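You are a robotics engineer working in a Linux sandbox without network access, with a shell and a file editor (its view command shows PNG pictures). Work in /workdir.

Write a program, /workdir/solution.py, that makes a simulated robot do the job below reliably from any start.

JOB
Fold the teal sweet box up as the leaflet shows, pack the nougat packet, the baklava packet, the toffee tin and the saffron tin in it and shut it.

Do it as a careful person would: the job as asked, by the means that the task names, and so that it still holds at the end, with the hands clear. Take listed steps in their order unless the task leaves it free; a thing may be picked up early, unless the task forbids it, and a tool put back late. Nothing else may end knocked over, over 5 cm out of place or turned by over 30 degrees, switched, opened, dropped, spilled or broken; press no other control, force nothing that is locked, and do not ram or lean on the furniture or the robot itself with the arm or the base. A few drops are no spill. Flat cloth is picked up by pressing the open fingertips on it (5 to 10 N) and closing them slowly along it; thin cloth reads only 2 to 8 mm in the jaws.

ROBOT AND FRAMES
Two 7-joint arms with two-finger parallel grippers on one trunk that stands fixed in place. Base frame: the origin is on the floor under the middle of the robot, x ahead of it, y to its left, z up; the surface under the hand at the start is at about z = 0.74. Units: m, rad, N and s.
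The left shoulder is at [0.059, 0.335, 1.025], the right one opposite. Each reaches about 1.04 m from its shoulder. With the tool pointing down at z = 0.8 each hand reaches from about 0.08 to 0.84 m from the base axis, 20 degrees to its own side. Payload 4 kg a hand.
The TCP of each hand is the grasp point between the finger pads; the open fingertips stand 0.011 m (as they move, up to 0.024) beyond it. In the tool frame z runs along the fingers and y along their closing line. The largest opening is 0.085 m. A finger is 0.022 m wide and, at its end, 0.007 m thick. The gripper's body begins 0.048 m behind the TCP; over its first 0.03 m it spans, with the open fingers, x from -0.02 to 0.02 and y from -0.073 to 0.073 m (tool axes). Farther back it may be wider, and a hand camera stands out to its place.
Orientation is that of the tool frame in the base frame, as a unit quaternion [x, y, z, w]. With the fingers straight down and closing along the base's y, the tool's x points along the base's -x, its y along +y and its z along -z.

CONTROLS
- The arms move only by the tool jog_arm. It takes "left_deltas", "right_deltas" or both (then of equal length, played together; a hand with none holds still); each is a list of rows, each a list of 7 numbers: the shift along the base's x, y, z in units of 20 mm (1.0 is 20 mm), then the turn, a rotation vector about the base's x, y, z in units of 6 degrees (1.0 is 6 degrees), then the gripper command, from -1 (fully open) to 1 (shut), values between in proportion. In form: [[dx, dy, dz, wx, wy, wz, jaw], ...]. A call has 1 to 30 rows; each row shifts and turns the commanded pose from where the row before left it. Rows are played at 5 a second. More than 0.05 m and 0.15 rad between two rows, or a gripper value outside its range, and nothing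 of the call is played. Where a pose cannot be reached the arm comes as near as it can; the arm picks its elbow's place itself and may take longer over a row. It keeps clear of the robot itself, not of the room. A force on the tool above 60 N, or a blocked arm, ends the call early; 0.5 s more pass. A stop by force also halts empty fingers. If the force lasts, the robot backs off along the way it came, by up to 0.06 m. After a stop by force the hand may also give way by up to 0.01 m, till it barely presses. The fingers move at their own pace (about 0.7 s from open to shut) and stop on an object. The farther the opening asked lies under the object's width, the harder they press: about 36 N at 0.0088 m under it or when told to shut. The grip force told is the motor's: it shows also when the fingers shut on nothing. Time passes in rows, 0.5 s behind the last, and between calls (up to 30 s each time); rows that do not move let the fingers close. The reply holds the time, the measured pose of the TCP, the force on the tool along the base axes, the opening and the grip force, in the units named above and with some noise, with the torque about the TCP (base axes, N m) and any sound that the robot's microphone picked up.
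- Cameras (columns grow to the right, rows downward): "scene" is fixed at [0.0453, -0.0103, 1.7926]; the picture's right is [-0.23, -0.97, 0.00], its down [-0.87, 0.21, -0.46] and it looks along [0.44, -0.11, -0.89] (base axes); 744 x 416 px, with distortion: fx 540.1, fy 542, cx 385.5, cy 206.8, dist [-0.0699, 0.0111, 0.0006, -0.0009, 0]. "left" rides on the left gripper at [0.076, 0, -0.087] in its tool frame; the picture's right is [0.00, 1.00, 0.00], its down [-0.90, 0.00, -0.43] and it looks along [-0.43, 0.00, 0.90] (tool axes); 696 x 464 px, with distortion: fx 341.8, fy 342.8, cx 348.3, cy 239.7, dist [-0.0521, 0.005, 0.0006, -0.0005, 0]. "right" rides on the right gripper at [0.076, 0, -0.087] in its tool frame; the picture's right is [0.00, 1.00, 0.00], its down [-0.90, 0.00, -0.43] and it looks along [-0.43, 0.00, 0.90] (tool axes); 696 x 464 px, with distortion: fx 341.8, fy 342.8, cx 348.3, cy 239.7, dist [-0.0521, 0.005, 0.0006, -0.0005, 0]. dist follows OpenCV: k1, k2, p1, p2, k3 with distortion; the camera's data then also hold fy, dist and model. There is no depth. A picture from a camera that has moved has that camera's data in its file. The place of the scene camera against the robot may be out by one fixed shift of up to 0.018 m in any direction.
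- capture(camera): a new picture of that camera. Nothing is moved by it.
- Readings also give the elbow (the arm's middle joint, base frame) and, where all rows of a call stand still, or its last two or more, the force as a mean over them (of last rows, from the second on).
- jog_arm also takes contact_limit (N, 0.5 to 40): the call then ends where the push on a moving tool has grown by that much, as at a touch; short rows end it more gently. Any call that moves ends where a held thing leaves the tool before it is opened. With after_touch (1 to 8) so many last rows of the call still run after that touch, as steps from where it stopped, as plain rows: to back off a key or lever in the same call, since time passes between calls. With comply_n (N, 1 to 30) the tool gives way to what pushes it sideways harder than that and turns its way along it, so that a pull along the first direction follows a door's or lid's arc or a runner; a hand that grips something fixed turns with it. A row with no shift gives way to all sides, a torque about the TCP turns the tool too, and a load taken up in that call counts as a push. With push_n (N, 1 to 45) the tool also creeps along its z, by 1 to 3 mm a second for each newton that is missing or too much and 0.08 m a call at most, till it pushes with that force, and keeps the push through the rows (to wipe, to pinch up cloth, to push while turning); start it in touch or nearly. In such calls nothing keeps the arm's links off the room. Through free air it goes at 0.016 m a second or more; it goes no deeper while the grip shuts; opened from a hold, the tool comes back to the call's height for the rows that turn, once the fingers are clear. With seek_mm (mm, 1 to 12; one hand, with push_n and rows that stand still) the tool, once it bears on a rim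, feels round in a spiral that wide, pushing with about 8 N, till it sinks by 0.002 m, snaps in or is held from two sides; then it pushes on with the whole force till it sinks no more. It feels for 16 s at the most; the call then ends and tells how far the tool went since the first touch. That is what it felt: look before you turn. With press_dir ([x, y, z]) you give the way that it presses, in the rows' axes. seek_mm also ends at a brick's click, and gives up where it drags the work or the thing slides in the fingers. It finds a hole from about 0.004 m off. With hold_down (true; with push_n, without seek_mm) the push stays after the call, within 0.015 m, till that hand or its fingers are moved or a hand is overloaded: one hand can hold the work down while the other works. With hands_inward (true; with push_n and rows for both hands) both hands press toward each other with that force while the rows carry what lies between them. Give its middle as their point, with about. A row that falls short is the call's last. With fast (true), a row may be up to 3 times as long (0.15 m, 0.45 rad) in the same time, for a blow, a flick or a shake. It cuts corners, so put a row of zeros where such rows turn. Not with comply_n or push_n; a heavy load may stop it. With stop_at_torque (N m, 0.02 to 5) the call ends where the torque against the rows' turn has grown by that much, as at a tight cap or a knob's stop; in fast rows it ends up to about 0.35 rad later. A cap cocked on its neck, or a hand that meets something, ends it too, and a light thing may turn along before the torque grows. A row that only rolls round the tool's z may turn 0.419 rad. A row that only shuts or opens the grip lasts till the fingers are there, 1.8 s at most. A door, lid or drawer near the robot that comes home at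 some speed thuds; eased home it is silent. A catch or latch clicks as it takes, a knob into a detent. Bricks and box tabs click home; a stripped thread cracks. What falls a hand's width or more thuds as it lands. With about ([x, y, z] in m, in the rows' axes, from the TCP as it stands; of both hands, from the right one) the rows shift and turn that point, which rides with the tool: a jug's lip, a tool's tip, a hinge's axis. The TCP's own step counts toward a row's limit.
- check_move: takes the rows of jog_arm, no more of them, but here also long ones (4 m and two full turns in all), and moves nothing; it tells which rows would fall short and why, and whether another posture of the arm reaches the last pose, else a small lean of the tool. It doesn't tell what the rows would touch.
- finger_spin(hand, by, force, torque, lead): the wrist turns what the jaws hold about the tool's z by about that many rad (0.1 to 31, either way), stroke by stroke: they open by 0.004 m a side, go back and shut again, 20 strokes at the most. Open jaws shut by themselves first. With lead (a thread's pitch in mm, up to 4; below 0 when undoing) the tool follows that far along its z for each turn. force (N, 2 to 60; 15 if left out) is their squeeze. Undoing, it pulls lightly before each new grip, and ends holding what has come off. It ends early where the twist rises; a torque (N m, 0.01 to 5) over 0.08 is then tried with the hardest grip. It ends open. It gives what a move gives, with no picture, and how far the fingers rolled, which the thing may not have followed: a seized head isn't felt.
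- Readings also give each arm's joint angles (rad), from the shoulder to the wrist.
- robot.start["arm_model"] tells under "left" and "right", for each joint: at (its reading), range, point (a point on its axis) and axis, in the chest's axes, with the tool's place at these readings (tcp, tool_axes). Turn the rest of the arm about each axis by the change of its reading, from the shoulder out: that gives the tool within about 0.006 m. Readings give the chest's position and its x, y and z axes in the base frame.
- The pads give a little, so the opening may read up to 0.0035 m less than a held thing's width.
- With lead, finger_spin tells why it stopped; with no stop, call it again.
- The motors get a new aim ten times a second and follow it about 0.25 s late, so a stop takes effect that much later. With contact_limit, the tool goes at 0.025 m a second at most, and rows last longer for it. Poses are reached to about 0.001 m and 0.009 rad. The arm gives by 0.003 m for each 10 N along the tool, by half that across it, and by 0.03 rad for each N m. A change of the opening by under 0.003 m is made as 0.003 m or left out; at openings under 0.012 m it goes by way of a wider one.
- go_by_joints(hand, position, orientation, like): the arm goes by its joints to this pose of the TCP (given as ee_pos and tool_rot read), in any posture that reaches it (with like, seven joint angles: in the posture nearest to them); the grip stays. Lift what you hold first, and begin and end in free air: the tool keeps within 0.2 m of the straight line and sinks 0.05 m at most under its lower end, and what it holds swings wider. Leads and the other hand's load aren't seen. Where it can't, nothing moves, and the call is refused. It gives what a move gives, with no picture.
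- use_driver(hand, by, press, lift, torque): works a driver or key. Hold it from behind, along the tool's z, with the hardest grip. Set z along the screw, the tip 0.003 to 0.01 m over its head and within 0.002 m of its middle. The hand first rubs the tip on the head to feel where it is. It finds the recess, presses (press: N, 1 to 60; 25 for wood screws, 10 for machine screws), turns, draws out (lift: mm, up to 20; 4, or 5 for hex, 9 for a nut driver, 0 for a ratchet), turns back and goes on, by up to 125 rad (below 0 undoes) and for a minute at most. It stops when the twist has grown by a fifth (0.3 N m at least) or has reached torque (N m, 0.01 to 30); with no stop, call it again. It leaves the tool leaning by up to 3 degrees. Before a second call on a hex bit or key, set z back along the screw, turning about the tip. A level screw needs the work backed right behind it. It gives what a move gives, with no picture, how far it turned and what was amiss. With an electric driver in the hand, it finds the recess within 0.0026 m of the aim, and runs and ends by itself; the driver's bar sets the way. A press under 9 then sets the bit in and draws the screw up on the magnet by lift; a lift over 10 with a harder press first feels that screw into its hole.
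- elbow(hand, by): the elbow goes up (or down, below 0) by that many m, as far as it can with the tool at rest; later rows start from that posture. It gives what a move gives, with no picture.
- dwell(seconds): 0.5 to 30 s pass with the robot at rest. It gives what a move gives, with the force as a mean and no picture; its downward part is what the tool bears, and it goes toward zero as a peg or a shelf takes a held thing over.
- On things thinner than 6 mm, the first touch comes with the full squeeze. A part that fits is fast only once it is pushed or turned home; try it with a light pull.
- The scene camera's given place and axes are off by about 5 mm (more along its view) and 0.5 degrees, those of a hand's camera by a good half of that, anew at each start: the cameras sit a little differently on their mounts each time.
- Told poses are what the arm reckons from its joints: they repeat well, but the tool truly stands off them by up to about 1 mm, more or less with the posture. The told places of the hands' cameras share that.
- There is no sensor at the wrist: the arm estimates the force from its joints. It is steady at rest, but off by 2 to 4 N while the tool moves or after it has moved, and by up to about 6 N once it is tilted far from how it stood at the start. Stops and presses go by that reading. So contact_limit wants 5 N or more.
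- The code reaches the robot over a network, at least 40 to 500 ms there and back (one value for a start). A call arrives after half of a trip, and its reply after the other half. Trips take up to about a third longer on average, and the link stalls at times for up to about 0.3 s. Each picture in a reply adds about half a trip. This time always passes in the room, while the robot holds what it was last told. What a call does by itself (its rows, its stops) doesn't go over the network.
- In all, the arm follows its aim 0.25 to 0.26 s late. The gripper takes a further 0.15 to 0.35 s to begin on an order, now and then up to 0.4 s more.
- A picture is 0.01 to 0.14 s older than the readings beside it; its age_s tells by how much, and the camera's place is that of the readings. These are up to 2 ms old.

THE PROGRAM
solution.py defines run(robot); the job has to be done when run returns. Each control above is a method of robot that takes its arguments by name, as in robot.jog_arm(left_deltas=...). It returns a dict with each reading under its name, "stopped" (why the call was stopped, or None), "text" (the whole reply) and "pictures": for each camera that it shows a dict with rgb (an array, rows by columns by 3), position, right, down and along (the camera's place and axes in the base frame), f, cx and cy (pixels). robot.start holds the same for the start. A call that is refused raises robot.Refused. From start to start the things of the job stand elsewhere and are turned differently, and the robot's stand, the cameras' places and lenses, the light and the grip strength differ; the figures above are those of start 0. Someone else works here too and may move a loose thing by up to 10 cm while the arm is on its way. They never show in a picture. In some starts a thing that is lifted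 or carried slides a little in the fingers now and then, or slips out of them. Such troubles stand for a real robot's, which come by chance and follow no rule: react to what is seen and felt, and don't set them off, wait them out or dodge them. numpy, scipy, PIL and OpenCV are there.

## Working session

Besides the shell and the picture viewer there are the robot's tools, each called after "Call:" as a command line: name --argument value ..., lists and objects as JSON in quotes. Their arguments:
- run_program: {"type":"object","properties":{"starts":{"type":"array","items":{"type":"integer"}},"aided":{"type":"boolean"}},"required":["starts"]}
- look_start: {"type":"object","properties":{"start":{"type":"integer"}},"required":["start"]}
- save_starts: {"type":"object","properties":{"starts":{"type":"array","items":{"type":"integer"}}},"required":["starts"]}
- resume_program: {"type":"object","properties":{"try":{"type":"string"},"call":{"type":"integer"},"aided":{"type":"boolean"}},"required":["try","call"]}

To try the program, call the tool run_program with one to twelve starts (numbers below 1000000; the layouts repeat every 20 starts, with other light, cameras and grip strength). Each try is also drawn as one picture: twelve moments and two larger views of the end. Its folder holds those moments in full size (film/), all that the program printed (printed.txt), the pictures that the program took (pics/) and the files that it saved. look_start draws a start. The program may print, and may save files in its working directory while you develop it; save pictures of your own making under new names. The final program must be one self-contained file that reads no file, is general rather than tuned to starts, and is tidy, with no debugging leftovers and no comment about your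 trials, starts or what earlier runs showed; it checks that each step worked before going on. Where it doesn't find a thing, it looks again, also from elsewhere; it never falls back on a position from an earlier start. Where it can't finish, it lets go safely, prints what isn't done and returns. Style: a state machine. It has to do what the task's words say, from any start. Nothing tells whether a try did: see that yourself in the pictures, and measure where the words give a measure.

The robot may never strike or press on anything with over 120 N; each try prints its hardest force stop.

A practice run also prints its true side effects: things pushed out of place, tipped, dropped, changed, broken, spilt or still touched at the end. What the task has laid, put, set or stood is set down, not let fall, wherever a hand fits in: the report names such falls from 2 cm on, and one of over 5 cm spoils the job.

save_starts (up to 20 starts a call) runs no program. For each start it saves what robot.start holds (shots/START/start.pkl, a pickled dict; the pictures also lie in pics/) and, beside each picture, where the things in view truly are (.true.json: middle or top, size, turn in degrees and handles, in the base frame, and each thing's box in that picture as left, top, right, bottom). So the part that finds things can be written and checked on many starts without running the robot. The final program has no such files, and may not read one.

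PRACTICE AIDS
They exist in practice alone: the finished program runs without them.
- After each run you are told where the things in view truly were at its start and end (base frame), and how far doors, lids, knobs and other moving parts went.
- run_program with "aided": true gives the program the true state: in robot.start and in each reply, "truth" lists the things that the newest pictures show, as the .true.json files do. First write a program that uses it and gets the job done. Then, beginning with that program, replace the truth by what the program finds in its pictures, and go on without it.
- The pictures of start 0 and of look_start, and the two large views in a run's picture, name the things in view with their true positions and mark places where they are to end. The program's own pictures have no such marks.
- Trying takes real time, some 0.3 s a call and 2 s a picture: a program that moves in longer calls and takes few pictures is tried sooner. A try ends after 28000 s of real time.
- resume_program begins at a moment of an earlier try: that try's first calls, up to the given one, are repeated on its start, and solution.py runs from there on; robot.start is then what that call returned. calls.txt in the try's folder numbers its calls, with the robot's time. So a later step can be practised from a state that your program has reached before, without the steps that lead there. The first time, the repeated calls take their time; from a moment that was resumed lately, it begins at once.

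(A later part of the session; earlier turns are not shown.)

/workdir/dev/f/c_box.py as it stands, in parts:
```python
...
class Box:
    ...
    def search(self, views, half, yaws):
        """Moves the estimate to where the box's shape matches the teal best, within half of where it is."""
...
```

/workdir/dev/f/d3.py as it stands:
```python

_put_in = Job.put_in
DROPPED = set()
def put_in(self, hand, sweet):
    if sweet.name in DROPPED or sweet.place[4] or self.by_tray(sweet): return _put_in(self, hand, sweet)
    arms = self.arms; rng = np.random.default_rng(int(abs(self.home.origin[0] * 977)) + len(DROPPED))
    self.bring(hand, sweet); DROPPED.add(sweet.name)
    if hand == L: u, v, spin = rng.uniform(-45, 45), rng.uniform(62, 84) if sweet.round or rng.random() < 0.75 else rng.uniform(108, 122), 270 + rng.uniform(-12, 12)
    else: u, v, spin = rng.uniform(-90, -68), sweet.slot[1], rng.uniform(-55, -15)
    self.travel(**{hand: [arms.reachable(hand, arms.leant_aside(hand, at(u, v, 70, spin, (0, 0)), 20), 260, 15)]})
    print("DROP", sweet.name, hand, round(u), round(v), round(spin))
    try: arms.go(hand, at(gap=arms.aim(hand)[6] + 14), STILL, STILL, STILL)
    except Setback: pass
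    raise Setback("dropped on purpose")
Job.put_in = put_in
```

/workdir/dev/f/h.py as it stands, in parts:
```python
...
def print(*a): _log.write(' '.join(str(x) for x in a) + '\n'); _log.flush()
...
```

Call:
run_program --starts '[1060,1061,1062,1063,1065,1066,1067,1069]' --aided true

```text
start 1060: the program ran to its end; ended at 1062 s after 672 calls; force stops 0; side effects: saffron tin was let fall 5 cm into its place; picture: runs/060_start1060/film.png
truly, at the start (base frame, m): teal sweet box middle [0.493, -0.027, 0.745], turned 178.0 degrees; nougat packet middle [0.588, 0.276, 0.754], turned -2.0 degrees; teal sweet box inside top [0.493, -0.029, 0.747], turned 178.0 degrees; baklava packet middle [0.361, -0.489, 0.753], turned -121.0 degrees; toffee tin middle [0.412, 0.365, 0.749], turned 15.0 degrees; saffron tin middle [0.612, -0.437, 0.753], turned -107.0 degrees; teal sweet box wall top middle [0.497, 0.116, 0.745], turned to -0.0 degrees (shut 90.0, open 0.0); teal sweet box front wall middle [0.496, 0.089, 0.745], turned to -0.0 degrees (shut 90.0, open 0.0); teal sweet box inner wall middle [0.498, 0.143, 0.745], turned to 0.0 degrees (shut 90.0, open 0.0); teal sweet box left front ear middle [0.617, 0.086, 0.745], turned to -0.0 degrees (shut 90.0, open 0.0); teal sweet box right front ear middle [0.376, 0.094, 0.745], turned to -0.0 degrees (shut 90.0, open 0.0); teal sweet box left side middle [0.613, -0.031, 0.745], turned to 0.0 degrees (shut 90.0, open 0.0); teal sweet box lid middle [0.486, -0.253, 0.745], turned to 0.0 degrees (shut 90.0, open 0.0); grey work mat middle [0.491, -0.087, 0.742], turned -92.0 degrees; teal sweet box lid flap middle [0.482, -0.359, 0.745], turned to 0.0 degrees (shut 90.0, open 0.0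); teal sweet box right side middle [0.372, -0.023, 0.745], turned to 0.0 degrees (shut 90.0, open 0.0)
truly, at the end (base frame, m): teal sweet box middle [0.485, -0.029, 0.745], turned 177.0 degrees; teal sweet box inside top [0.485, -0.03, 0.747], turned 177.0 degrees; teal sweet box wall top middle [0.49, 0.06, 0.793], turned to 92.1 degrees (shut 90.0, open 0.0); teal sweet box front wall middle [0.49, 0.063, 0.77], turned to 89.4 degrees (shut 90.0, open 0.0); teal sweet box inner wall middle [0.49, 0.056, 0.77], turned to 87.0 degrees (shut 90.0, open 0.0); teal sweet box lid flap middle [0.489, 0.051, 0.771], turned to 86.2 degrees (shut 90.0, open 0.0); teal sweet box back wall middle [0.479, -0.121, 0.77], turned to 87.4 degrees (shut 90.0, open 0.0); teal sweet box left back ear middle [0.549, -0.121, 0.77], turned to 89.4 degrees (shut 90.0, open 0.0); teal sweet box lid middle [0.484, -0.036, 0.792], turned to 93.4 degrees (shut 90.0, open 0.0); teal sweet box left lid wing middle [0.577, -0.038, 0.773], turned to 87.7 degrees (shut 90.0, open 0.0); teal sweet box left side middle [0.581, -0.034, 0.77], turned to 89.4 degrees (shut 90.0, open 0.0); grey work mat middle [0.491, -0.087, 0.742], turned -92.0 degrees; teal sweet box right lid wing middle [0.392, -0.027, 0.773], turned to 87.7 degrees (shut 90.0, open 0.0); teal sweet box right side middle [0.388, -0.023, 0.77], turned to 89.4 degrees (shut 90.0, open 0.0); box leaflet middle [0.794, -0.11, 0.873], turned -91.0 degrees
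truly, parts that move: teal sweet box wall top turns from 90 (shut) to 0 (open) degrees: -0 at the start, -0 to 116.7 on the way, 92.1 at the end; teal sweet box front wall turns from 90 (shut) to 0 (open) degrees: -0 at the start, -0 to 90.6 on the way, 89.4 at the end; teal sweet box inner wall turns from 90 (shut) to 0 (open) degrees: 0 at the start, -1 to 109.7 on the way, 87 at the end; teal sweet box left front ear turns from 90 (shut) to 0 (open) degrees: -0 at the start, -0 to 164.7 on the way, 89.6 at the end; teal sweet box right front ear turns from 90 (shut) to 0 (open) degrees: -0 at the start, -0 to 172 on the way, 89.6 at the end; teal sweet box left side turns from 90 (shut) to 0 (open) degrees: 0 at the start, 0 to 90.1 on the way, 89.4 at the end; teal sweet box lid turns from 90 (shut) to 0 (open) degrees: 0 at the start, -1.2 to 93.4 on the way, 93.4 at the end; teal sweet box lid flap turns from 90 (shut) to 0 (open) degrees: 0 at the start, 0 to 100.4 on the way, 86.2 at the end

start 1061: the program ran to its end; ended at 681 s after 386 calls; force stops 0; side effects: none; picture: runs/060_start1061/film.png
truly, at the start (base frame, m): teal sweet box middle [0.609, -0.049, 0.745], turned 179.0 degrees; nougat packet middle [0.66, 0.301, 0.752], turned 169.0 degrees; teal sweet box inside top [0.609, -0.05, 0.747], turned 179.0 degrees; baklava packet middle [0.556, -0.463, 0.754], turned 33.0 degrees; toffee tin middle [0.442, 0.175, 0.754], turned -81.0 degrees; saffron tin middle [0.735, -0.407, 0.753], turned 77.0 degrees; teal sweet box right lid wing middle [0.496, -0.277, 0.745], turned to 0.0 degrees (shut 90.0, open 0.0); teal sweet box right front ear middle [0.49, 0.07, 0.745], turned to -0.0 degrees (shut 90.0, open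 0.0); teal sweet box right back ear middle [0.487, -0.162, 0.745], turned to 0.0 degrees (shut 90.0, open 0.0); teal sweet box lid middle [0.606, -0.275, 0.745], turned to 0.0 degrees (shut 90.0, open 0.0); teal sweet box right side middle [0.489, -0.047, 0.745], turned to 0.0 degrees (shut 90.0, open 0.0); teal sweet box lid flap middle [0.605, -0.381, 0.745], turned to 0.0 degrees (shut 90.0, open 0.0); teal sweet box wall top middle [0.611, 0.095, 0.745], turned to 0.0 degrees (shut 90.0, open 0.0); teal sweet box front wall middle [0.611, 0.067, 0.745], turned to -0.0 degrees (shut 90.0, open 0.0); teal sweet box inner wall middle [0.612, 0.121, 0.745], turned to 0.0 degrees (shut 90.0, open 0.0); teal sweet box back wall middle [0.608, -0.164, 0.745], turned to -0.0 degrees (shut 90.0, open 0.0)
truly, at the end (base frame, m): teal sweet box middle [0.61, -0.051, 0.745], turned 178.0 degrees; nougat packet middle [0.643, -0.085, 0.757], turned -92.0 degrees; teal sweet box inside top [0.61, -0.053, 0.747], turned 178.0 degrees; baklava packet middle [0.575, -0.085, 0.757], turned -90.0 degrees; toffee tin middle [0.648, -0.009, 0.756], turned -165.0 degrees; saffron tin middle [0.732, -0.502, 0.753], turned 83.0 degrees; teal sweet box lid flap middle [0.599, -0.34, 0.874], turned to 44.6 degrees (shut 90.0, open 0.0); teal sweet box left lid wing middle [0.696, -0.257, 0.83], turned to 85.4 degrees (shut 90.0, open 0.0); teal sweet box lid middle [0.602, -0.26, 0.813], turned to -0.5 degrees (shut 90.0, open 0.0); teal sweet box right lid wing middle [0.509, -0.25, 0.83], turned to 86.2 degrees (shut 90.0, open 0.0); teal sweet box wall top middle [0.614, 0.037, 0.794], turned to 88.7 degrees (shut 90.0, open 0.0); teal sweet box front wall middle [0.614, 0.04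, 0.77], turned to 89.4 degrees (shut 90.0, open 0.0); teal sweet box inner wall middle [0.613, 0.033, 0.77], turned to 90.4 degrees (shut 90.0, open 0.0); teal sweet box back wall middle [0.606, -0.164, 0.758], turned to 30.3 degrees (shut 90.0, open 0.0); teal sweet box left back ear middle [0.677, -0.142, 0.77], turned to 89.7 degrees (shut 90.0, open 0.0); teal sweet box left side middle [0.707, -0.055, 0.77], turned to 89.1 degrees (shut 90.0, open 0.0)
truly, parts that move: teal sweet box right lid wing turns from 90 (shut) to 0 (open) degrees: 0 at the start, 0 to 90 on the way, 86.2 at the end; teal sweet box right front ear turns from 90 (shut) to 0 (open) degrees: -0 at the start, -0 to 170 on the way, 89.6 at the end; teal sweet box right back ear turns from 90 (shut) to 0 (open) degrees: 0 at the start, 0 to 172 on the way, 90.3 at the end; teal sweet box lid turns from 90 (shut) to 0 (open) degrees: 0 at the start, -1 to 10.3 on the way, -0.5 at the end; teal sweet box right side turns from 90 (shut) to 0 (open) degrees: 0 at the start, 0 to 89.3 on the way, 89 at the end; teal sweet box lid flap turns from 90 (shut) to 0 (open) degrees: 0 at the start, 0 to 44.7 on the way, 44.6 at the end; teal sweet box wall top turns from 90 (shut) to 0 (open) degrees: 0 at the start, 0 to 91.1 on the way, 88.7 at the end; teal sweet box front wall turns from 90 (shut) to 0 (open) degrees: -0 at the start, -0 to 90.9 on the way, 89.4 at the end

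start 1062: the program ran to its end; ended at 788 s after 539 calls; force stops 0; side effects: gift saffron was dropped, not set down; saffron tin was let fall 5 cm into its place; picture: runs/060_start1062/film.png
truly, at the start (base frame, m): teal sweet box middle [0.506, 0.047, 0.745], turned -179.0 degrees; nougat packet middle [0.618, 0.393, 0.752], turned 2.0 degrees; teal sweet box inside top [0.506, 0.045, 0.747], turned -179.0 degrees; baklava packet middle [0.38, -0.351, 0.754], turned 83.0 degrees; toffee tin middle [0.375, 0.328, 0.753], turned -130.0 degrees; saffron tin middle [0.642, -0.373, 0.753], turned 72.0 degrees; teal sweet box lid middle [0.511, -0.18, 0.745], turned to 0.0 degrees (shut 90.0, open 0.0); teal sweet box back wall middle [0.508, -0.069, 0.745], turned to -0.0 degrees (shut 90.0, open 0.0); teal sweet box left lid wing middle [0.621, -0.18, 0.745], turned to 0.0 degrees (shut 90.0, open 0.0); teal sweet box left back ear middle [0.629, -0.066, 0.745], turned to 0.0 degrees (shut 90.0, open 0.0); teal sweet box right lid wing middle [0.4, -0.185, 0.745], turned to 0.0 degrees (shut 90.0, open 0.0); grey work mat middle [0.507, -0.013, 0.742], turned -89.0 degrees; teal sweet box lid flap middle [0.513, -0.286, 0.745], turned to 0.0 degrees (shut 90.0, open 0.0); teal sweet box right back ear middle [0.388, -0.071, 0.745], turned to 0.0 degrees (shut 90.0, open 0.0); teal sweet box right front ear middle [0.383, 0.162, 0.745], turned to -0.0 degrees (shut 90.0, open 0.0); teal sweet box front wall middle [0.504, 0.162, 0.745], turned to -0.0 degrees (shut 90.0, open 0.0)
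truly, at the end (base frame, m): teal sweet box middle [0.507, 0.044, 0.745], turned -179.0 degrees; nougat packet middle [0.543, 0.011, 0.757], turned 92.0 degrees; teal sweet box inside top [0.507, 0.042, 0.747], turned -179.0 degrees; baklava packet middle [0.477, 0.0, 0.757], turned -94.0 degrees; toffee tin middle [0.543, 0.087, 0.756], turned 84.0 degrees; saffron tin middle [0.433, 0.035, 0.773], turned -87.0 degrees; teal sweet box right side middle [0.41, 0.042, 0.77], turned to 89.4 degrees (shut 90.0, open 0.0); teal sweet box right back ear middle [0.439, -0.046, 0.77], turned to 89.0 degrees (shut 90.0, open 0.0); teal sweet box wall top middle [0.505, 0.133, 0.793], turned to 92.5 degrees (shut 90.0, open 0.0); teal sweet box right lid wing middle [0.419, -0.161, 0.829], turned to 87.1 degrees (shut 90.0, open 0.0); teal sweet box inner wall middle [0.505, 0.129, 0.77], turned to 86.6 degrees (shut 90.0, open 0.0); teal sweet box front wall middle [0.505, 0.136, 0.77], turned to 89.4 degrees (shut 90.0, open 0.0); grey work mat middle [0.507, -0.013, 0.742], turned -89.0 degrees; teal sweet box back wall middle [0.51, -0.068, 0.757], turned to 29.4 degrees (shut 90.0, open 0.0); teal sweet box lid flap middle [0.514, -0.246, 0.872], turned to 44.6 degrees (shut 90.0, open 0.0); teal sweet box lid middle [0.512, -0.165, 0.811], turned to -0.5 degrees (shut 90.0, open 0.0)
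truly, parts that move: teal sweet box lid turns from 90 (shut) to 0 (open) degrees: 0 at the start, -7.5 to 10.1 on the way, -0.5 at the end; teal sweet box back wall turns from 90 (shut) to 0 (open) degrees: -0 at the start, -1.1 to 88.3 on the way, 29.4 at the end; teal sweet box left lid wing turns from 90 (shut) to 0 (open) degrees: 0 at the start, 0 to 85.6 on the way, 85.6 at the end; teal sweet box left back ear turns from 90 (shut) to 0 (open) degrees: 0 at the start, 0 to 172 on the way, 88.6 at the end; teal sweet box right lid wing turns from 90 (shut) to 0 (open) degrees: 0 at the start, 0 to 90 on the way, 87.1 at the end; teal sweet box lid flap turns from 90 (shut) to 0 (open) degrees: 0 at the start, 0 to 44.7 on the way, 44.6 at the end; teal sweet box right back ear turns from 90 (shut) to 0 (open) degrees: 0 at the start, 0 to 172 on the way, 89 at the end; teal sweet box right front ear turns from 90 (shut) to 0 (open) degrees: -0 at the start, -0 to 169.8 on the way, 89.6 at the end

start 1063: the program ran to its end; ended at 844 s after 561 calls; force stops 0; side effects: gift baklava was dropped, not set down; baklava packet was let fall 7 cm into its place; picture: runs/060_start1063/film.png
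truly, at the start (base frame, m): teal sweet box middle [0.461, 0.033, 0.745], turned 180.0 degrees; nougat packet middle [0.528, 0.402, 0.752], turned 55.0 degrees; teal sweet box inside top [0.461, 0.031, 0.747], turned 180.0 degrees; baklava packet middle [0.358, -0.402, 0.754], turned -55.0 degrees; toffee tin middle [0.428, 0.268, 0.753], turned 12.0 degrees; saffron tin middle [0.56, -0.407, 0.753], turned 102.0 degrees; teal sweet box lid middle [0.461, -0.193, 0.745], turned to 0.0 degrees (shut 90.0, open 0.0); teal sweet box lid flap middle [0.46, -0.299, 0.745], turned to 0.0 degrees (shut 90.0, open 0.0); teal sweet box left lid wing middle [0.571, -0.197, 0.745], turned to 0.0 degrees (shut 90.0, open 0.0); teal sweet box front wall middle [0.461, 0.149, 0.745], turned to -0.0 degrees (shut 90.0, open 0.0); teal sweet box wall top middle [0.461, 0.176, 0.745], turned to -0.0 degrees (shut 90.0, open 0.0); teal sweet box right lid wing middle [0.35, -0.196, 0.745], turned to 0.0 degrees (shut 90.0, open 0.0); teal sweet box inner wall middle [0.461, 0.203, 0.745], turned to 0.0 degrees (shut 90.0, open 0.0); teal sweet box back wall middle [0.461, -0.083, 0.745], turned to -0.0 degrees (shut 90.0, open 0.0); teal sweet box right front ear middle [0.341, 0.151, 0.745], turned to -0.0 degrees (shut 90.0, open 0.0); teal sweet box left back ear middle [0.581, -0.082, 0.745], turned to 0.0 degrees (shut 90.0, open 0.0)
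truly, at the end (base frame, m): teal sweet box middle [0.465, 0.033, 0.745], turned 180.0 degrees; nougat packet middle [0.501, -0.002, 0.757], turned 91.0 degrees; teal sweet box inside top [0.465, 0.031, 0.747], turned 180.0 degrees; baklava packet middle [0.407, 0.011, 0.757], turned 97.0 degrees; toffee tin middle [0.505, 0.082, 0.756], turned 81.0 degrees; saffron tin middle [0.429, 0.069, 0.768], turned 30.0 degrees; teal sweet box right side middle [0.369, 0.033, 0.77], turned to 89.2 degrees (shut 90.0, open 0.0); teal sweet box right back ear middle [0.395, -0.056, 0.77], turned to 89.0 degrees (shut 90.0, open 0.0); teal sweet box wall top middle [0.466, 0.121, 0.794], turned to 89.8 degrees (shut 90.0, open 0.0); teal sweet box right front ear middle [0.398, 0.121, 0.77], turned to 89.6 degrees (shut 90.0, open 0.0); grey work mat middle [0.461, -0.027, 0.742], turned -90.0 degrees; teal sweet box inner wall middle [0.466, 0.117, 0.77], turned to 89.4 degrees (shut 90.0, open 0.0); teal sweet box back wall middle [0.465, -0.08, 0.757], turned to 29.5 degrees (shut 90.0, open 0.0); teal sweet box front wall middle [0.466, 0.124, 0.77], turned to 89.4 degrees (shut 90.0, open 0.0); teal sweet box left back ear middle [0.535, -0.056, 0.77], turned to 88.9 degrees (shut 90.0, open 0.0); teal sweet box right lid wing middle [0.372, -0.17, 0.829], turned to 86.9 degrees (shut 90.0, open 0.0)
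truly, parts that move: teal sweet box lid turns from 90 (shut) to 0 (open) degrees: 0 at the start, -1.1 to 10.4 on the way, -0.6 at the end; teal sweet box lid flap turns from 90 (shut) to 0 (open) degrees: 0 at the start, 0 to 44 on the way, 44 at the end; teal sweet box left lid wing turns from 90 (shut) to 0 (open) degrees: 0 at the start, 0 to 85.7 on the way, 85.7 at the end; teal sweet box front wall turns from 90 (shut) to 0 (open) degrees: -0 at the start, -0 to 91.6 on the way, 89.4 at the end; teal sweet box wall top turns from 90 (shut) to 0 (open) degrees: -0 at the start, -0 to 91.6 on the way, 89.8 at the end; teal sweet box right lid wing turns from 90 (shut) to 0 (open) degrees: 0 at the start, 0 to 90.4 on the way, 86.9 at the end; teal sweet box inner wall turns from 90 (shut) to 0 (open) degrees: 0 at the start, 0 to 121.9 on the way, 89.4 at the end; teal sweet box back wall turns from 90 (shut) to 0 (open) degrees: -0 at the start, -0 to 30.1 on the way, 29.5 at the end

start 1065: the program ran to its end; ended at 817 s after 514 calls; force stops 0; side effects: none; picture: runs/060_start1065/film.png
truly, at the start (base frame, m): teal sweet box middle [0.649, 0.129, 0.745], turned 177.0 degrees; nougat packet middle [0.604, 0.546, 0.75], turned 36.0 degrees; teal sweet box inside top [0.649, 0.128, 0.747], turned 177.0 degrees; baklava packet middle [0.611, -0.377, 0.75], turned 9.0 degrees; toffee tin middle [0.731, 0.431, 0.753], turned 42.0 degrees; saffron tin middle [0.658, -0.282, 0.753], turned -64.0 degrees; teal sweet box right lid wing middle [0.528, -0.095, 0.745], turned to 0.0 degrees (shut 90.0, open 0.0); teal sweet box lid middle [0.639, -0.097, 0.745], turned to 0.0 degrees (shut 90.0, open 0.0); teal sweet box lid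 flap middle [0.634, -0.203, 0.745], turned to 0.0 degrees (shut 90.0, open 0.0); teal sweet box right back ear middle [0.523, 0.02, 0.745], turned to 0.0 degrees (shut 90.0, open 0.0); teal sweet box back wall middle [0.644, 0.014, 0.745], turned to -0.0 degrees (shut 90.0, open 0.0); teal sweet box right front ear middle [0.533, 0.252, 0.745], turned to -0.0 degrees (shut 90.0, open 0.0); teal sweet box left lid wing middle [0.749, -0.105, 0.745], turned to 0.0 degrees (shut 90.0, open 0.0); teal sweet box right side middle [0.528, 0.135, 0.745], turned to 0.0 degrees (shut 90.0, open 0.0); grey work mat middle [0.646, 0.07, 0.742], turned -93.0 degrees; teal sweet box wall top middle [0.655, 0.272, 0.745], turned to -0.0 degrees (shut 90.0, open 0.0)
truly, at the end (base frame, m): teal sweet box middle [0.656, 0.133, 0.745], turned 177.0 degrees; teal sweet box inside top [0.655, 0.131, 0.747], turned 177.0 degrees; teal sweet box wall top middle [0.66, 0.221, 0.793], turned to 92.8 degrees (shut 90.0, open 0.0); teal sweet box front wall middle [0.66, 0.225, 0.77], turned to 89.4 degrees (shut 90.0, open 0.0); teal sweet box inner wall middle [0.66, 0.217, 0.77], turned to 86.3 degrees (shut 90.0, open 0.0); teal sweet box lid flap middle [0.659, 0.213, 0.77], turned to 85.7 degrees (shut 90.0, open 0.0); teal sweet box back wall middle [0.651, 0.04, 0.77], turned to 87.4 degrees (shut 90.0, open 0.0); teal sweet box left back ear middle [0.721, 0.041, 0.77], turned to 89.4 degrees (shut 90.0, open 0.0); teal sweet box lid middle [0.655, 0.126, 0.791], turned to 94.0 degrees (shut 90.0, open 0.0); grey work mat middle [0.646, 0.07, 0.742], turned -93.0 degrees; teal sweet box left side middle [0.752, 0.128, 0.77], turned to 89.5 degrees (shut 90.0, open 0.0); teal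 sweet box left lid wing middle [0.748, 0.124, 0.773], turned to 87.8 degrees (shut 90.0, open 0.0); teal sweet box right lid wing middle [0.563, 0.133, 0.773], turned to 87.8 degrees (shut 90.0, open 0.0); teal sweet box right side middle [0.559, 0.138, 0.77], turned to 89.5 degrees (shut 90.0, open 0.0); box leaflet middle [0.956, 0.076, 0.873], turned -90.0 degrees
truly, parts that move: teal sweet box right lid wing turns from 90 (shut) to 0 (open) degrees: 0 at the start, 0 to 89.6 on the way, 87.8 at the end; teal sweet box lid turns from 90 (shut) to 0 (open) degrees: 0 at the start, -2.7 to 94 on the way, 94 at the end; teal sweet box lid flap turns from 90 (shut) to 0 (open) degrees: 0 at the start, 0 to 98.4 on the way, 85.7 at the end; teal sweet box right back ear turns from 90 (shut) to 0 (open) degrees: 0 at the start, 0 to 172 on the way, 89.4 at the end; teal sweet box back wall turns from 90 (shut) to 0 (open) degrees: -0 at the start, -0.2 to 90.5 on the way, 87.4 at the end; teal sweet box right front ear turns from 90 (shut) to 0 (open) degrees: -0 at the start, -0 to 170.6 on the way, 89.6 at the end; teal sweet box left lid wing turns from 90 (shut) to 0 (open) degrees: 0 at the start, 0 to 87.8 on the way, 87.8 at the end; teal sweet box right side turns from 90 (shut) to 0 (open) degrees: 0 at the start, 0 to 91 on the way, 89.5 at the end

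start 1066: the program ran to its end; ended at 888 s after 550 calls; force stops 0; side effects: gift saffron was dropped, not set down; saffron tin was let fall 5 cm into its place; picture: runs/060_start1066/film.png
truly, at the start (base frame, m): teal sweet box middle [0.462, 0.139, 0.745], turned 179.0 degrees; nougat packet middle [0.449, 0.523, 0.75], turned 88.0 degrees; teal sweet box inside top [0.462, 0.137, 0.747], turned 179.0 degrees; baklava packet middle [0.594, -0.228, 0.754], turned -132.0 degrees; toffee tin middle [0.306, 0.348, 0.753], turned -168.0 degrees; saffron tin middle [0.296, -0.258, 0.753], turned -161.0 degrees; teal sweet box wall top middle [0.465, 0.282, 0.745], turned to -0.0 degrees (shut 90.0, open 0.0); teal sweet box inner wall middle [0.465, 0.309, 0.745], turned to 0.0 degrees (shut 90.0, open 0.0); teal sweet box front wall middle [0.464, 0.255, 0.745], turned to -0.0 degrees (shut 90.0, open 0.0); teal sweet box lid middle [0.458, -0.087, 0.745], turned to 0.0 degrees (shut 90.0, open 0.0); teal sweet box right front ear middle [0.344, 0.259, 0.745], turned to -0.0 degrees (shut 90.0, open 0.0); teal sweet box lid flap middle [0.456, -0.193, 0.745], turned to 0.0 degrees (shut 90.0, open 0.0); teal sweet box right lid wing middle [0.347, -0.088, 0.745], turned to 0.0 degrees (shut 90.0, open 0.0); teal sweet box left front ear middle [0.585, 0.254, 0.745], turned to -0.0 degrees (shut 90.0, open 0.0); teal sweet box back wall middle [0.46, 0.023, 0.745], turned to -0.0 degrees (shut 90.0, open 0.0); teal sweet box left lid wing middle [0.569, -0.093, 0.745], turned to 0.0 degrees (shut 90.0, open 0.0)
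truly, at the end (base frame, m): teal sweet box middle [0.483, 0.141, 0.745], turned -175.0 degrees; nougat packet middle [0.529, 0.096, 0.757], turned 95.0 degrees; teal sweet box inside top [0.483, 0.139, 0.747], turned -175.0 degrees; baklava packet middle [0.464, 0.086, 0.757], turned -89.0 degrees; toffee tin middle [0.55, 0.166, 0.756], turned 72.0 degrees; saffron tin middle [0.411, 0.168, 0.756], turned -7.0 degrees; teal sweet box wall top middle [0.475, 0.229, 0.793], turned to 93.5 degrees (shut 90.0, open 0.0); teal sweet box right side middle [0.387, 0.132, 0.77], turned to 89.7 degrees (shut 90.0, open 0.0); teal sweet box right front ear middle [0.408, 0.223, 0.77], turned to 89.6 degrees (shut 90.0, open 0.0); teal sweet box inner wall middle [0.476, 0.225, 0.769], turned to 85.6 degrees (shut 90.0, open 0.0); teal sweet box front wall middle [0.475, 0.232, 0.77], turned to 89.4 degrees (shut 90.0, open 0.0); teal sweet box lid flap middle [0.51, -0.159, 0.853], turned to 44.3 degrees (shut 90.0, open 0.0); teal sweet box right back ear middle [0.422, 0.045, 0.77], turned to 87.2 degrees (shut 90.0, open 0.0); grey work mat middle [0.461, 0.079, 0.742], turned -91.0 degrees; teal sweet box left side middle [0.579, 0.149, 0.77], turned to 89.5 degrees (shut 90.0, open 0.0); teal sweet box back wall middle [0.493, 0.028, 0.756], turned to 25.0 degrees (shut 90.0, open 0.0)
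truly, parts that move: teal sweet box wall top turns from 90 (shut) to 0 (open) degrees: -0 at the start, -0 to 115.6 on the way, 93.5 at the end; teal sweet box inner wall turns from 90 (shut) to 0 (open) degrees: 0 at the start, -1 to 108.8 on the way, 85.6 at the end; teal sweet box front wall turns from 90 (shut) to 0 (open) degrees: -0 at the start, -0 to 90.5 on the way, 89.4 at the end; teal sweet box lid turns from 90 (shut) to 0 (open) degrees: 0 at the start, -3 to 10.1 on the way, -1.7 at the end; teal sweet box right front ear turns from 90 (shut) to 0 (open) degrees: -0 at the start, -0 to 171.8 on the way, 89.6 at the end; teal sweet box lid flap turns from 90 (shut) to 0 (open) degrees: 0 at the start, 0 to 44.7 on the way, 44.3 at the end; teal sweet box right lid wing turns from 90 (shut) to 0 (open) degrees: 0 at the start, 0 to 89.9 on the way, 87.5 at the end; teal sweet box left front ear turns from 90 (shut) to 0 (open) degrees: -0 at the start, -0 to 166.8 on the way, 89.6 at the end

start 1067: the program ran to its end; ended at 580 s after 402 calls; force stops 0; side effects: gift baklava was dropped, not set down; baklava packet was let fall 6 cm into its place; picture: runs/060_start1067/film.png
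truly, at the start (base frame, m): teal sweet box middle [0.656, 0.044, 0.745], turned 179.0 degrees; nougat packet middle [0.564, 0.391, 0.753], turned -37.0 degrees; teal sweet box inside top [0.656, 0.042, 0.747], turned 179.0 degrees; baklava packet middle [0.486, -0.383, 0.754], turned 114.0 degrees; toffee tin middle [0.724, 0.28, 0.753], turned -132.0 degrees; saffron tin middle [0.571, -0.39, 0.753], turned -74.0 degrees; teal sweet box right lid wing middle [0.543, -0.184, 0.745], turned to 0.0 degrees (shut 90.0, open 0.0); teal sweet box right back ear middle [0.535, -0.07, 0.745], turned to 0.0 degrees (shut 90.0, open 0.0); teal sweet box lid middle [0.654, -0.182, 0.745], turned to 0.0 degrees (shut 90.0, open 0.0); teal sweet box lid flap middle [0.653, -0.288, 0.745], turned to 0.0 degrees (shut 90.0, open 0.0); teal sweet box back wall middle [0.655, -0.072, 0.745], turned to -0.0 degrees (shut 90.0, open 0.0); grey work mat middle [0.656, -0.016, 0.742], turned -91.0 degrees; teal sweet box right front ear middle [0.537, 0.163, 0.745], turned to -0.0 degrees (shut 90.0, open 0.0); teal sweet box right side middle [0.536, 0.045, 0.745], turned to 0.0 degrees (shut 90.0, open 0.0); teal sweet box left lid wing middle [0.765, -0.187, 0.745], turned to 0.0 degrees (shut 90.0, open 0.0); teal sweet box inner wall middle [0.658, 0.214, 0.745], turned to 0.0 degrees (shut 90.0, open 0.0)
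truly, at the end (base frame, m): teal sweet box middle [0.65, 0.043, 0.745], turned 179.0 degrees; nougat packet middle [0.682, 0.008, 0.757], turned -91.0 degrees; teal sweet box inside top [0.65, 0.041, 0.747], turned 179.0 degrees; baklava packet middle [0.592, 0.021, 0.757], turned -67.0 degrees; toffee tin middle [0.719, 0.072, 0.756], turned 137.0 degrees; saffron tin middle [0.571, -0.39, 0.753], turned -74.0 degrees; teal sweet box wall top middle [0.652, 0.132, 0.794], turned to 88.6 degrees (shut 90.0, open 0.0); teal sweet box left side middle [0.746, 0.041, 0.77], turned to 89.3 degrees (shut 90.0, open 0.0); teal sweet box inner wall middle [0.652, 0.128, 0.77], turned to 90.5 degrees (shut 90.0, open 0.0); teal sweet box lid flap middle [0.643, -0.252, 0.864], turned to 43.4 degrees (shut 90.0, open 0.0); teal sweet box front wall middle [0.652, 0.135, 0.77], turned to 89.4 degrees (shut 90.0, open 0.0); teal sweet box left back ear middle [0.717, -0.047, 0.77], turned to 89.2 degrees (shut 90.0, open 0.0); teal sweet box right front ear middle [0.584, 0.133, 0.77], turned to 89.6 degrees (shut 90.0, open 0.0); grey work mat middle [0.656, -0.016, 0.742], turned -91.0 degrees; teal sweet box right side middle [0.553, 0.045, 0.77], turned to 89.6 degrees (shut 90.0, open 0.0); teal sweet box back wall middle [0.647, -0.07, 0.757], turned to 27.6 degrees (shut 90.0, open 0.0)
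truly, parts that move: teal sweet box right lid wing turns from 90 (shut) to 0 (open) degrees: 0 at the start, 0 to 90 on the way, 85.8 at the end; teal sweet box right back ear turns from 90 (shut) to 0 (open) degrees: 0 at the start, 0 to 172 on the way, 88.9 at the end; teal sweet box lid turns from 90 (shut) to 0 (open) degrees: 0 at the start, -7 to 9.9 on the way, -0.7 at the end; teal sweet box lid flap turns from 90 (shut) to 0 (open) degrees: 0 at the start, 0 to 43.5 on the way, 43.4 at the end; teal sweet box back wall turns from 90 (shut) to 0 (open) degrees: -0 at the start, -0.2 to 30.1 on the way, 27.6 at the end; teal sweet box right front ear turns from 90 (shut) to 0 (open) degrees: -0 at the start, -0 to 172 on the way, 89.6 at the end; teal sweet box right side turns from 90 (shut) to 0 (open) degrees: 0 at the start, 0 to 89.7 on the way, 89.6 at the end; teal sweet box left lid wing turns from 90 (shut) to 0 (open) degrees: 0 at the start, 0 to 85.6 on the way, 85 at the end

start 1069: the program ran to its end; ended at 1036 s after 628 calls; force stops 0; side effects: baklava packet was let fall 4 cm into its place; picture: runs/060_start1069/film.png
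truly, at the start (base frame, m): teal sweet box middle [0.493, 0.194, 0.745], turned -177.0 degrees; nougat packet middle [0.433, 0.478, 0.754], turned -38.0 degrees; teal sweet box inside top [0.494, 0.192, 0.747], turned -177.0 degrees; baklava packet middle [0.39, -0.247, 0.754], turned -143.0 degrees; toffee tin middle [0.608, 0.481, 0.753], turned 85.0 degrees; saffron tin middle [0.585, -0.336, 0.749], turned -106.0 degrees; teal sweet box lid flap middle [0.509, -0.138, 0.745], turned to 0.0 degrees (shut 90.0, open 0.0); teal sweet box lid middle [0.504, -0.032, 0.745], turned to 0.0 degrees (shut 90.0, open 0.0); teal sweet box left lid wing middle [0.615, -0.03, 0.745], turned to 0.0 degrees (shut 90.0, open 0.0); teal sweet box right lid wing middle [0.394, -0.041, 0.745], turned to 0.0 degrees (shut 90.0, open 0.0); teal sweet box back wall middle [0.499, 0.078, 0.745], turned to -0.0 degrees (shut 90.0, open 0.0); teal sweet box left back ear middle [0.619, 0.084, 0.745], turned to 0.0 degrees (shut 90.0, open 0.0); teal sweet box inner wall middle [0.485, 0.363, 0.745], turned to 0.0 degrees (shut 90.0, open 0.0); teal sweet box wall top middle [0.487, 0.337, 0.745], turned to -0.0 degrees (shut 90.0, open 0.0); teal sweet box right back ear middle [0.379, 0.073, 0.745], turned to 0.0 degrees (shut 90.0, open 0.0); teal sweet box front wall middle [0.488, 0.309, 0.745], turned to -0.0 degrees (shut 90.0, open 0.0)
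truly, at the end (base frame, m): teal sweet box middle [0.49, 0.195, 0.745], turned -178.0 degrees; nougat packet middle [0.527, 0.16, 0.757], turned -88.0 degrees; teal sweet box inside top [0.49, 0.193, 0.747], turned -178.0 degrees; baklava packet middle [0.427, 0.154, 0.781], turned -11.0 degrees; toffee tin middle [0.526, 0.238, 0.756], turned -59.0 degrees; saffron tin middle [0.452, 0.233, 0.756], turned 102.0 degrees; teal sweet box right side middle [0.393, 0.192, 0.77], turned to 89.2 degrees (shut 90.0, open 0.0); teal sweet box wall top middle [0.488, 0.283, 0.794], turned to 90.4 degrees (shut 90.0, open 0.0); teal sweet box right back ear middle [0.423, 0.104, 0.77], turned to 89.4 degrees (shut 90.0, open 0.0); teal sweet box lid flap middle [0.499, -0.099, 0.866], turned to 43.8 degrees (shut 90.0, open 0.0); teal sweet box right front ear middle [0.42, 0.281, 0.77], turned to 89.6 degrees (shut 90.0, open 0.0); teal sweet box inner wall middle [0.488, 0.279, 0.77], turned to 88.7 degrees (shut 90.0, open 0.0); teal sweet box front wall middle [0.488, 0.286, 0.77], turned to 89.4 degrees (shut 90.0, open 0.0); grey work mat middle [0.497, 0.134, 0.742], turned -87.0 degrees; teal sweet box back wall middle [0.493, 0.082, 0.757], turned to 28.1 degrees (shut 90.0, open 0.0); teal sweet box left back ear middle [0.563, 0.108, 0.77], turned to 89.2 degrees (shut 90.0, open 0.0)
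truly, parts that move: teal sweet box lid flap turns from 90 (shut) to 0 (open) degrees: 0 at the start, 0 to 43.9 on the way, 43.8 at the end; teal sweet box lid turns from 90 (shut) to 0 (open) degrees: 0 at the start, -2.1 to 10.1 on the way, -0.8 at the end; teal sweet box left lid wing turns from 90 (shut) to 0 (open) degrees: 0 at the start, 0 to 85.6 on the way, 85.6 at the end; teal sweet box right lid wing turns from 90 (shut) to 0 (open) degrees: 0 at the start, 0 to 89.8 on the way, 86.7 at the end; teal sweet box back wall turns from 90 (shut) to 0 (open) degrees: -0 at the start, -0.5 to 30.6 on the way, 28.1 at the end; teal sweet box left back ear turns from 90 (shut) to 0 (open) degrees: 0 at the start, 0 to 172 on the way, 89.2 at the end; teal sweet box inner wall turns from 90 (shut) to 0 (open) degrees: 0 at the start, 0 to 123.3 on the way, 88.7 at the end; teal sweet box wall top turns from 90 (shut) to 0 (open) degrees: -0 at the start, -0 to 91.8 on the way, 90.4 at the end
```

```bash
cd /workdir/dev; cat > dl.py <<'EOF'
"""Compact story of the packing in harness runs."""
import sys,glob,re
for d in sorted(sum((glob.glob(f'/workdir/runs/{a}*') for a in sys.argv[1:]),[])):
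    out=[]; last=None
    for l in open(d+'/log.txt'):
        l=l.strip()
        if l.startswith('DROP'): w=l.split(); out.append(f'\n  DROP {w[1][:3]} {w[3][0]} {",".join(w[4:])}'); last=None
        elif l.startswith('FIND') and 'true' in l:
            m=re.search(r'FIND (\d+) (\w+) .*true (\S+) y(\S+) t(\S+)',l); st=(m[2],m[3],m[5])
            p=[float(x) for x in m[3].split(',')]
            if max(abs(p[0]),abs(p[1]))<170 and (last is None or last[0]!=m[2] or max(abs(a-b) for a,b in zip(p,last[1]))>4): out.append(f'[{m[1]} {m[2]} {m[3]} t{m[5]}]'); last=(m[2],p)
        elif l.startswith('LEAN'): w=l.split(); out.append(f'L{w[1][0]}{w[2][1:]}'+(f'({w[4]})' if w[1]=='True' else ''))
        elif l.startswith('Setback') and 'purpose' not in l:
            t=l.split(': ',1)[1]; t='slip' if 'held thing' in t else re.sub(r'^the (\w{3})\w+ (packet|tin) ',r'\1 ',t); out.append('!'+t.replace("isn't seen lying flat","notflat").replace("doesn't go into its place","noplace")[:34])
        elif l.startswith(('Not done','The box','While','Traceback')): out.append('\n  '+l[:70])
    print(d.split('/')[-1],' '.join(out))
EOF
python3 dl.py 060
```

```text
060_start1060 
  DROP nou l -35,81,275 [207 nou -27,-3,13 t180] [235 nou 34,-34,13 t180] 
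  DROP bak r -71,-36,-30 [261 bak -65,-40,39 t44] L00.45 !bak notflat L00.44 !bak notflat L00.47 !bak notflat 
  DROP tof l 11,78,271 [337 tof 12,66,29 t90] L00.45 !tof notflat [367 tof 6,33,12 t180] [382 tof 37,41,12 t180] [386 bak -65,-38,38 t39] L00.41 !bak notflat L00.44 !bak notflat L00.44 !bak notflat L00.46 !bak notflat 
  DROP saf r -72,39,-26 [484 saf -26,40,12 t180] !the fingers didn't get the saffron !the fingers didn't get the saffron [535 saf -36,38,12 t180] [539 bak -65,-37,38 t39] L00.47 !bak notflat L00.47 !bak notflat !something is in the way to the bak L00.47 !bak notflat L00.48 !bak notflat [646 bak -33,-39,13 t0] 
  The box is folded, packed and shut.
060_start1061 
  DROP nou l -45,75,278 [207 nou -28,-7,12 t180] [235 nou 35,-35,12 t180] 
  DROP bak r -68,-36,-29 [261 bak -62,-39,36 t41] L00.48 !bak notflat [295 bak -34,-35,12 t0] 
  DROP tof l -38,71,271 [318 tof -42,29,11 t180] [333 tof 36,43,11 t180] !slip !a pose is out of reach !a pose is out of reach !a pose is out of reach !a pose is out of reach !a pose is out of reach !a pose is out of reach !a pose is out of reach 
  Not done: packing the saffron tin, closing the lid and tucking its fla
060_start1062 
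  DROP nou l 41,69,264 [207 nou 35,59,40 t44] L00.57 [238 nou 35,-34,13 t0] 
  DROP bak r -86,-36,-27 [264 bak -68,-44,39 t53] L00.56 [284 bak -35,-44,13 t0] 
  DROP tof l 16,71,276 [307 tof 15,32,22 t155] L00.57 [325 tof 37,42,12 t180] 
  DROP saf r -81,39,-47 [351 saf -70,39,29 t90] L00.49 !saf notflat [381 saf -69,17,29 t90] L00.41 !saf notflat L00.44 !saf notflat L00.43 !saf notflat L00.44 !saf notflat L00.35 !saf notflat [522 saf -62,-19,29 t90] L00.40 !saf notflat 
  Not done: packing the saffron tin, closing the lid and tucking its fla
060_start1063 
  DROP nou l 23,120,263 [217 nou 27,126,36 t42] [245 nou 35,-35,13 t0] 
  DROP bak r -78,-36,-53 [271 bak -59,-17,13 t0] !something is in the way to the bak !something is in the way to the bak !something is in the way to the bak 
  DROP tof l 13,75,281 [332 tof 3,29,22 t154] L00.55 [352 tof 37,42,12 t180] [356 bak -59,-17,13 t0] !something is in the way to the bak !something is in the way to the bak !something is in the way to the bak !something is in the way to the bak 
  DROP saf r -75,39,-27 [434 saf -30,52,12 t180] [449 saf -36,37,24 t149] [453 bak -59,-20,13 t0] !something is in the way to the bak !something is in the way to the bak !something is in the way to the bak !something is in the way to the bak !something is in the way to the bak !something is in the way to the bak !something is in the way to the bak !something is in the way to the bak 
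  Not done: packing the baklava packet, closing the lid and tucking its 
060_start1065 
  DROP nou l 6,72,258 [211 nou 0,63,42 t47] L00.56 [242 nou 35,-35,14 t0] 
  DROP bak r -78,-36,-47 [268 bak -72,-35,41 t44] L00.47 !bak notflat [287 bak -31,-8,14 t0] [302 bak -34,-36,14 t0] 
  DROP tof l 26,65,266 [325 tof 27,49,30 t90] L00.33 !tof notflat [357 tof 16,32,24 t154] L00.59 [375 tof 38,40,13 t180] 
  DROP saf r -82,39,-40 [401 saf -73,53,30 t90] L00.36 !saf notflat [428 saf -74,46,30 t90] L00.36 !saf notflat [451 saf -75,20,30 t90] L00.33 !saf notflat [468 saf -48,30,23 t156] L00.62 [488 saf -36,38,13 t180] 
  The box is folded, packed and shut.
060_start1066 
  DROP nou l -41,119,268 [209 nou -40,124,36 t41] !nou isn't where it was seen !slip !something is in the way to the nou 
  DROP bak r -71,-36,-17 [272 bak -64,-39,37 t46] L00.59 [292 bak -35,-38,13 t0] [296 nou -44,126,36 t43] [311 nou 36,-37,13 t0] 
  DROP tof l -19,69,269 [334 tof -16,22,12 t180] !the fingers didn't get the toffee  [350 tof -13,29,12 t180] [365 tof 37,43,12 t180] 
  DROP saf r -69,39,-34 [391 saf -69,39,12 t0] !the box isn't seen well !the box isn't seen well !the box isn't seen well !the box isn't seen well !the box isn't seen well !the box isn't seen well [532 saf -70,34,12 t0] !the box isn't seen well 
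  Not done: packing the saffron tin, closing the lid and tucking its fla
060_start1067 
  DROP nou l -16,82,269 [207 nou -17,-2,13 t180] [235 nou 36,-34,13 t180] 
  DROP bak r -69,-36,-53 [261 bak -57,-22,13 t0] !something is in the way to the bak !something is in the way to the bak !something is in the way to the bak 
  DROP tof l 43,65,278 [322 tof 68,32,12 t180] !tof noplace !tof noplace !the box isn't seen well 
  Not done: packing the baklava packet, packing the toffee tin, packing 
060_start1069 
  DROP nou l 8,119,269 [209 nou 10,124,36 t41] L00.59 [242 nou 35,-36,13 t0] 
  DROP bak r -81,-36,-22 [268 bak -67,-41,38 t49] L00.49 !bak notflat L00.47 !bak notflat L00.52 !bak notflat 
  DROP tof l -34,69,279 [344 tof -35,21,12 t180] [359 tof 37,42,12 t180] [363 bak -68,-39,38 t41] L00.48 !bak notflat L00.51 !bak notflat L00.50 !bak notflat L00.46 !bak notflat 
  DROP saf r -81,39,-22 [461 saf -29,39,12 t180] [476 saf -37,39,12 t180] [480 bak -68,-40,38 t41] L00.50 !bak notflat L00.47 !bak notflat L00.49 !bak notflat L00.51 !bak notflat L00.45 !bak notflat L00.49 !bak notflat L00.51 !bak notflat L00.50 !bak notflat 
  Not done: packing the baklava packet, closing the lid and tucking its 
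```

```bash
cd /workdir/dev; grep -n -B9 -A12 "held thing left" ../runs/060_start1061/log.txt | tail -42 | cut -c1-230 | sed -n '1,200p' | tail -30; echo; grep -n -m1 -B14 -A10 "isn't seen well" ../runs/060_start1066/log.txt | cut -c1-170; echo;  grep -n -m1 -B8 -A6 "isn't seen well" ../runs/060_start1067/log.txt | cut -c1-170
```

```text
293- 338 t601 travel r 138,-351,98 d0,0,-1 F-1,-1,0 g79.9/0 
294-  FIND 339 saf True *e1,1,0 f0.51 m0.55 e1,1,0 f0.51 m0.15 true 138,-352,8 y77.0 t0
295- 340 t603 travel r 140,-351,54 d0,0,0 F0,0,-2 g79.9/0 
296-  FIND 341 saf True *e1,1,0 f0.55 m0.53 e0,1,0 f0.55 m0.15 true 138,-352,8 y77.0 t0
297- 342 t605 pick_up r 139,-351,29 d0,0,0 F1,0,-1 g79.9/0 
298- 343 t607 feel_down r 139,-350,-2 d0,1,0 F0,1,0 g79.9/0 
299- 344 t609 pick_up r 139,-351,-2 d0,0,0 F1,1,0 g51.6/17 
300- 345 t611 pick_up r 138,-352,28 d-1,-1,-1 F-1,1,0 g51.6/18 
301- 346 t613 low r 139,-446,35 d0,-1,-1 F-1,1,-1 g50.9/0 
302:   STOP stopped in row 1 (right hand): the held thing left the tool; the commanded pose is now the measured one
303- 347 t614 bring r 139,-445,36 d0,0,0 F-1,1,1 g48.7/0 
304:Setback in packing the sweets: stopped in row 1 (right hand): the held thing left the tool; the commanded pose is now the measured one
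305- 348 t617 back_off l 50,329,251 d0,0,0 F1,1,0 r 139,-445,127 d0,0,1 F0,0,0 g48.7/0 
306-  LOOK 351 ok=True q[230, 390, 230, 390] cpu0.97 at 610,-50,745,-2 err 0.3,0.8,0.9,0.0 
307-== pack call 351 t617
308-   NOTE right hand out of reach, approached as far as the arm can: row 23 (row 23: joint 7 at its end (1 is at the shoulder); short by 0.003 m and 0.122 rad)
309- 352 t626 travel l 51,329,251 d0,0,0 F1,0,0 r 94,-442,190 d0,0,0 F0,2,0 g24.7/0 
310-Setback in packing the sweets: a pose is out of reach
311- 353 t629 back_off l 51,329,251 d0,0,0 F1,1,1 r 93,-441,200 d-1,1,0 F2,1,0 g42.7/0 
312-  LOOK 356 ok=True q[232, 399, 232, 399] cpu1.03 at 610,-50,745,-2 err 0.3,0.9,0.9,0.0 
313-== pack call 356 t629
314-   NOTE right hand out of reach, approached as far as the arm can: row 3 (row 3: joint 7 at its end (1 is at the shoulder); short by 0.003 m and 0.14 rad)
315- 357 t634 travel l 51,329,251 d0,0,0 F1,1,1 r 92,-440,200 d0,0,0 F0,-1,-2 g39.6/0 
316-Setback in packing the sweets: a pose is out of reach

348- 392 t624 travel l -71,36,101 d0,0,0 F1,-1,-1 g80.0/0 
349-  FIND 393 saf True *e1,-1,0 f0.63 m0.14 e1,-1,0 f0.62 m0.15 true -69,39,12 y-17.0 t0
350- 394 t626 travel l -68,38,56 d0,0,0 F0,-1,-1 g80.0/0 
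351-  FIND 395 saf True *e0,0,0 f0.59 m0.42 e0,0,0 f0.60 m0.15 true -69,39,12 y-17.0 t0
352- 396 t628 pick_up l -69,38,56 d0,0,0 F0,-1,0 g80.0/0 
353- 397 t630 feel_down l -69,38,2 d0,0,0 F0,0,1 g80.0/0 
354- 398 t637 pick_up l -69,38,2 d0,0,1 F-1,0,0 g54.5/19 
355- 399 t638 pick_up l -69,39,31 d0,0,0 F-1,-1,-4 g54.8/19 
356- 400 t640 travel l -37,39,73 d0,0,-1 F0,-1,-2 g54.8/19 
357-  LOOK 402 ok=True q[40, 228, 126, 217] cpu0.69 at 499,118,744,0 err 3.9,-17.0,0.2,0.6 bw:42/28 l:-24/-1
358- 403 t643 travel l -37,39,75 d0,0,0 F1,0,-3 g54.8/20 
359-  LOOK 405 ok=True q[10, 222, 113, 215] cpu0.80 at 532,102,744,1 err 0.6,-21.1,0.2,0.8 bw:43/28 l:-28/-1 fl:59/45 Fw:94/86
360- 406 t646 travel l -37,39,73 d0,0,-1 F-1,-1,-3 g55.1/20 bw=27 Fbe=84
361-  LOOK 408 ok=False q[22, 215, 60, 207] cpu0.68 at 532,102,744,1 err -31.4,-8.1,0.2,-0.2 bw:43/27 l:-28/-1 fl:59/45 Fbe:95/84 Fw:94/86
362:Setback in packing the sweets: the box isn't seen well
363- 409 t650 travel l -136,73,48 d0,0,1 F0,1,0 g54.5/18 
364- 410 t652 feel_down l -136,72,2 d0,0,1 F1,1,0 g54.5/18 
365- 411 t655 let_go l -136,72,110 d0,0,0 F0,0,-1 g60.3/0 
366- 412 t657 back_off l -136,73,200 d-1,0,0 F0,-1,0 g60.3/0 r -35,-410,250 d0,0,0 F0,0,0 
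367-  LOOK 415 ok=True q[22, 437, 330, 454] cpu1.24 at 465,134,744,-1 err -0.7,0.4,0.2,-0.6 fl:57/45 Fbe:94/83
368-== pack call 415 t657
369- 416 t663 travel l 50,330,250 d0,0,0 F1,-1,1 r 51,-440,249 d1,0,-1 F0,0,-1 
370-  LOOK 419 ok=True q[408, 533] cpu0.21 at 466,134,744,-1 err 0.0,-0.1,0.2,-0.6 Fbe:94/83
371-  FIND 419 saf True *e-2,-3,0 f0.41 m0.40 e-2,-4,0 f0.41 m0.15 true -69,39,12 y-13.0 t0
372- 420 t668 travel l -71,37,102 d0,0,0 F0,0,-2 g79.5/0 

332- 385 t562 pick_up l 67,33,2 d1,0,1 F0,-3,2 g54.9/21 
333- 386 t563 pick_up l 67,33,31 d0,0,-1 F-2,0,0 g54.9/21 
334- 387 t564 travel l 37,42,73 d0,0,-1 F-2,-2,1 g54.9/22 
335-  LOOK 389 ok=True q[76, 343, 127, 344] cpu0.93 at 632,45,744,-1 err 10.9,-8.1,0.6,-0.2 
336- 390 t567 travel l 37,42,75 d0,0,1 F-3,0,-2 g54.9/22 
337-  LOOK 392 ok=True q[72, 343, 159, 347] cpu0.74 at 606,47,744,-2 err 7.4,-9.8,0.6,-0.6 Fw:77/85
338- 393 t570 travel l 37,42,74 d0,0,-1 F-2,-1,-2 g54.9/21 
339-  LOOK 395 ok=False q[61, 346, 85, 346] cpu0.64 at 606,47,744,-2 err 32.4,-12.8,0.6,0.4 Fw:77/85
340:Setback in packing the sweets: the box isn't seen well
341- 396 t573 travel l 113,28,45 d0,0,-1 F0,-1,0 g54.9/22 
342- 397 t575 feel_down l 113,29,3 d0,1,2 F-1,0,2 g54.9/22 
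343- 398 t577 let_go l 113,28,112 d-1,0,2 F-3,0,-1 g60.8/0 
344- 399 t580 back_off l 113,28,201 d-1,-1,1 F0,-1,2 g60.8/0 r 100,-445,250 d0,0,0 F0,2,-1 
345-  LOOK 402 ok=True q[84, 582, 309, 548] cpu0.82 at 649,41,744,-1 err -1.1,-1.8,0.6,-0.2 Fw:77/85
346-Not done: packing the baklava packet, packing the toffee tin, packing the saffron tin, closing the lid and tucking its flap in, pressing the lid home
```

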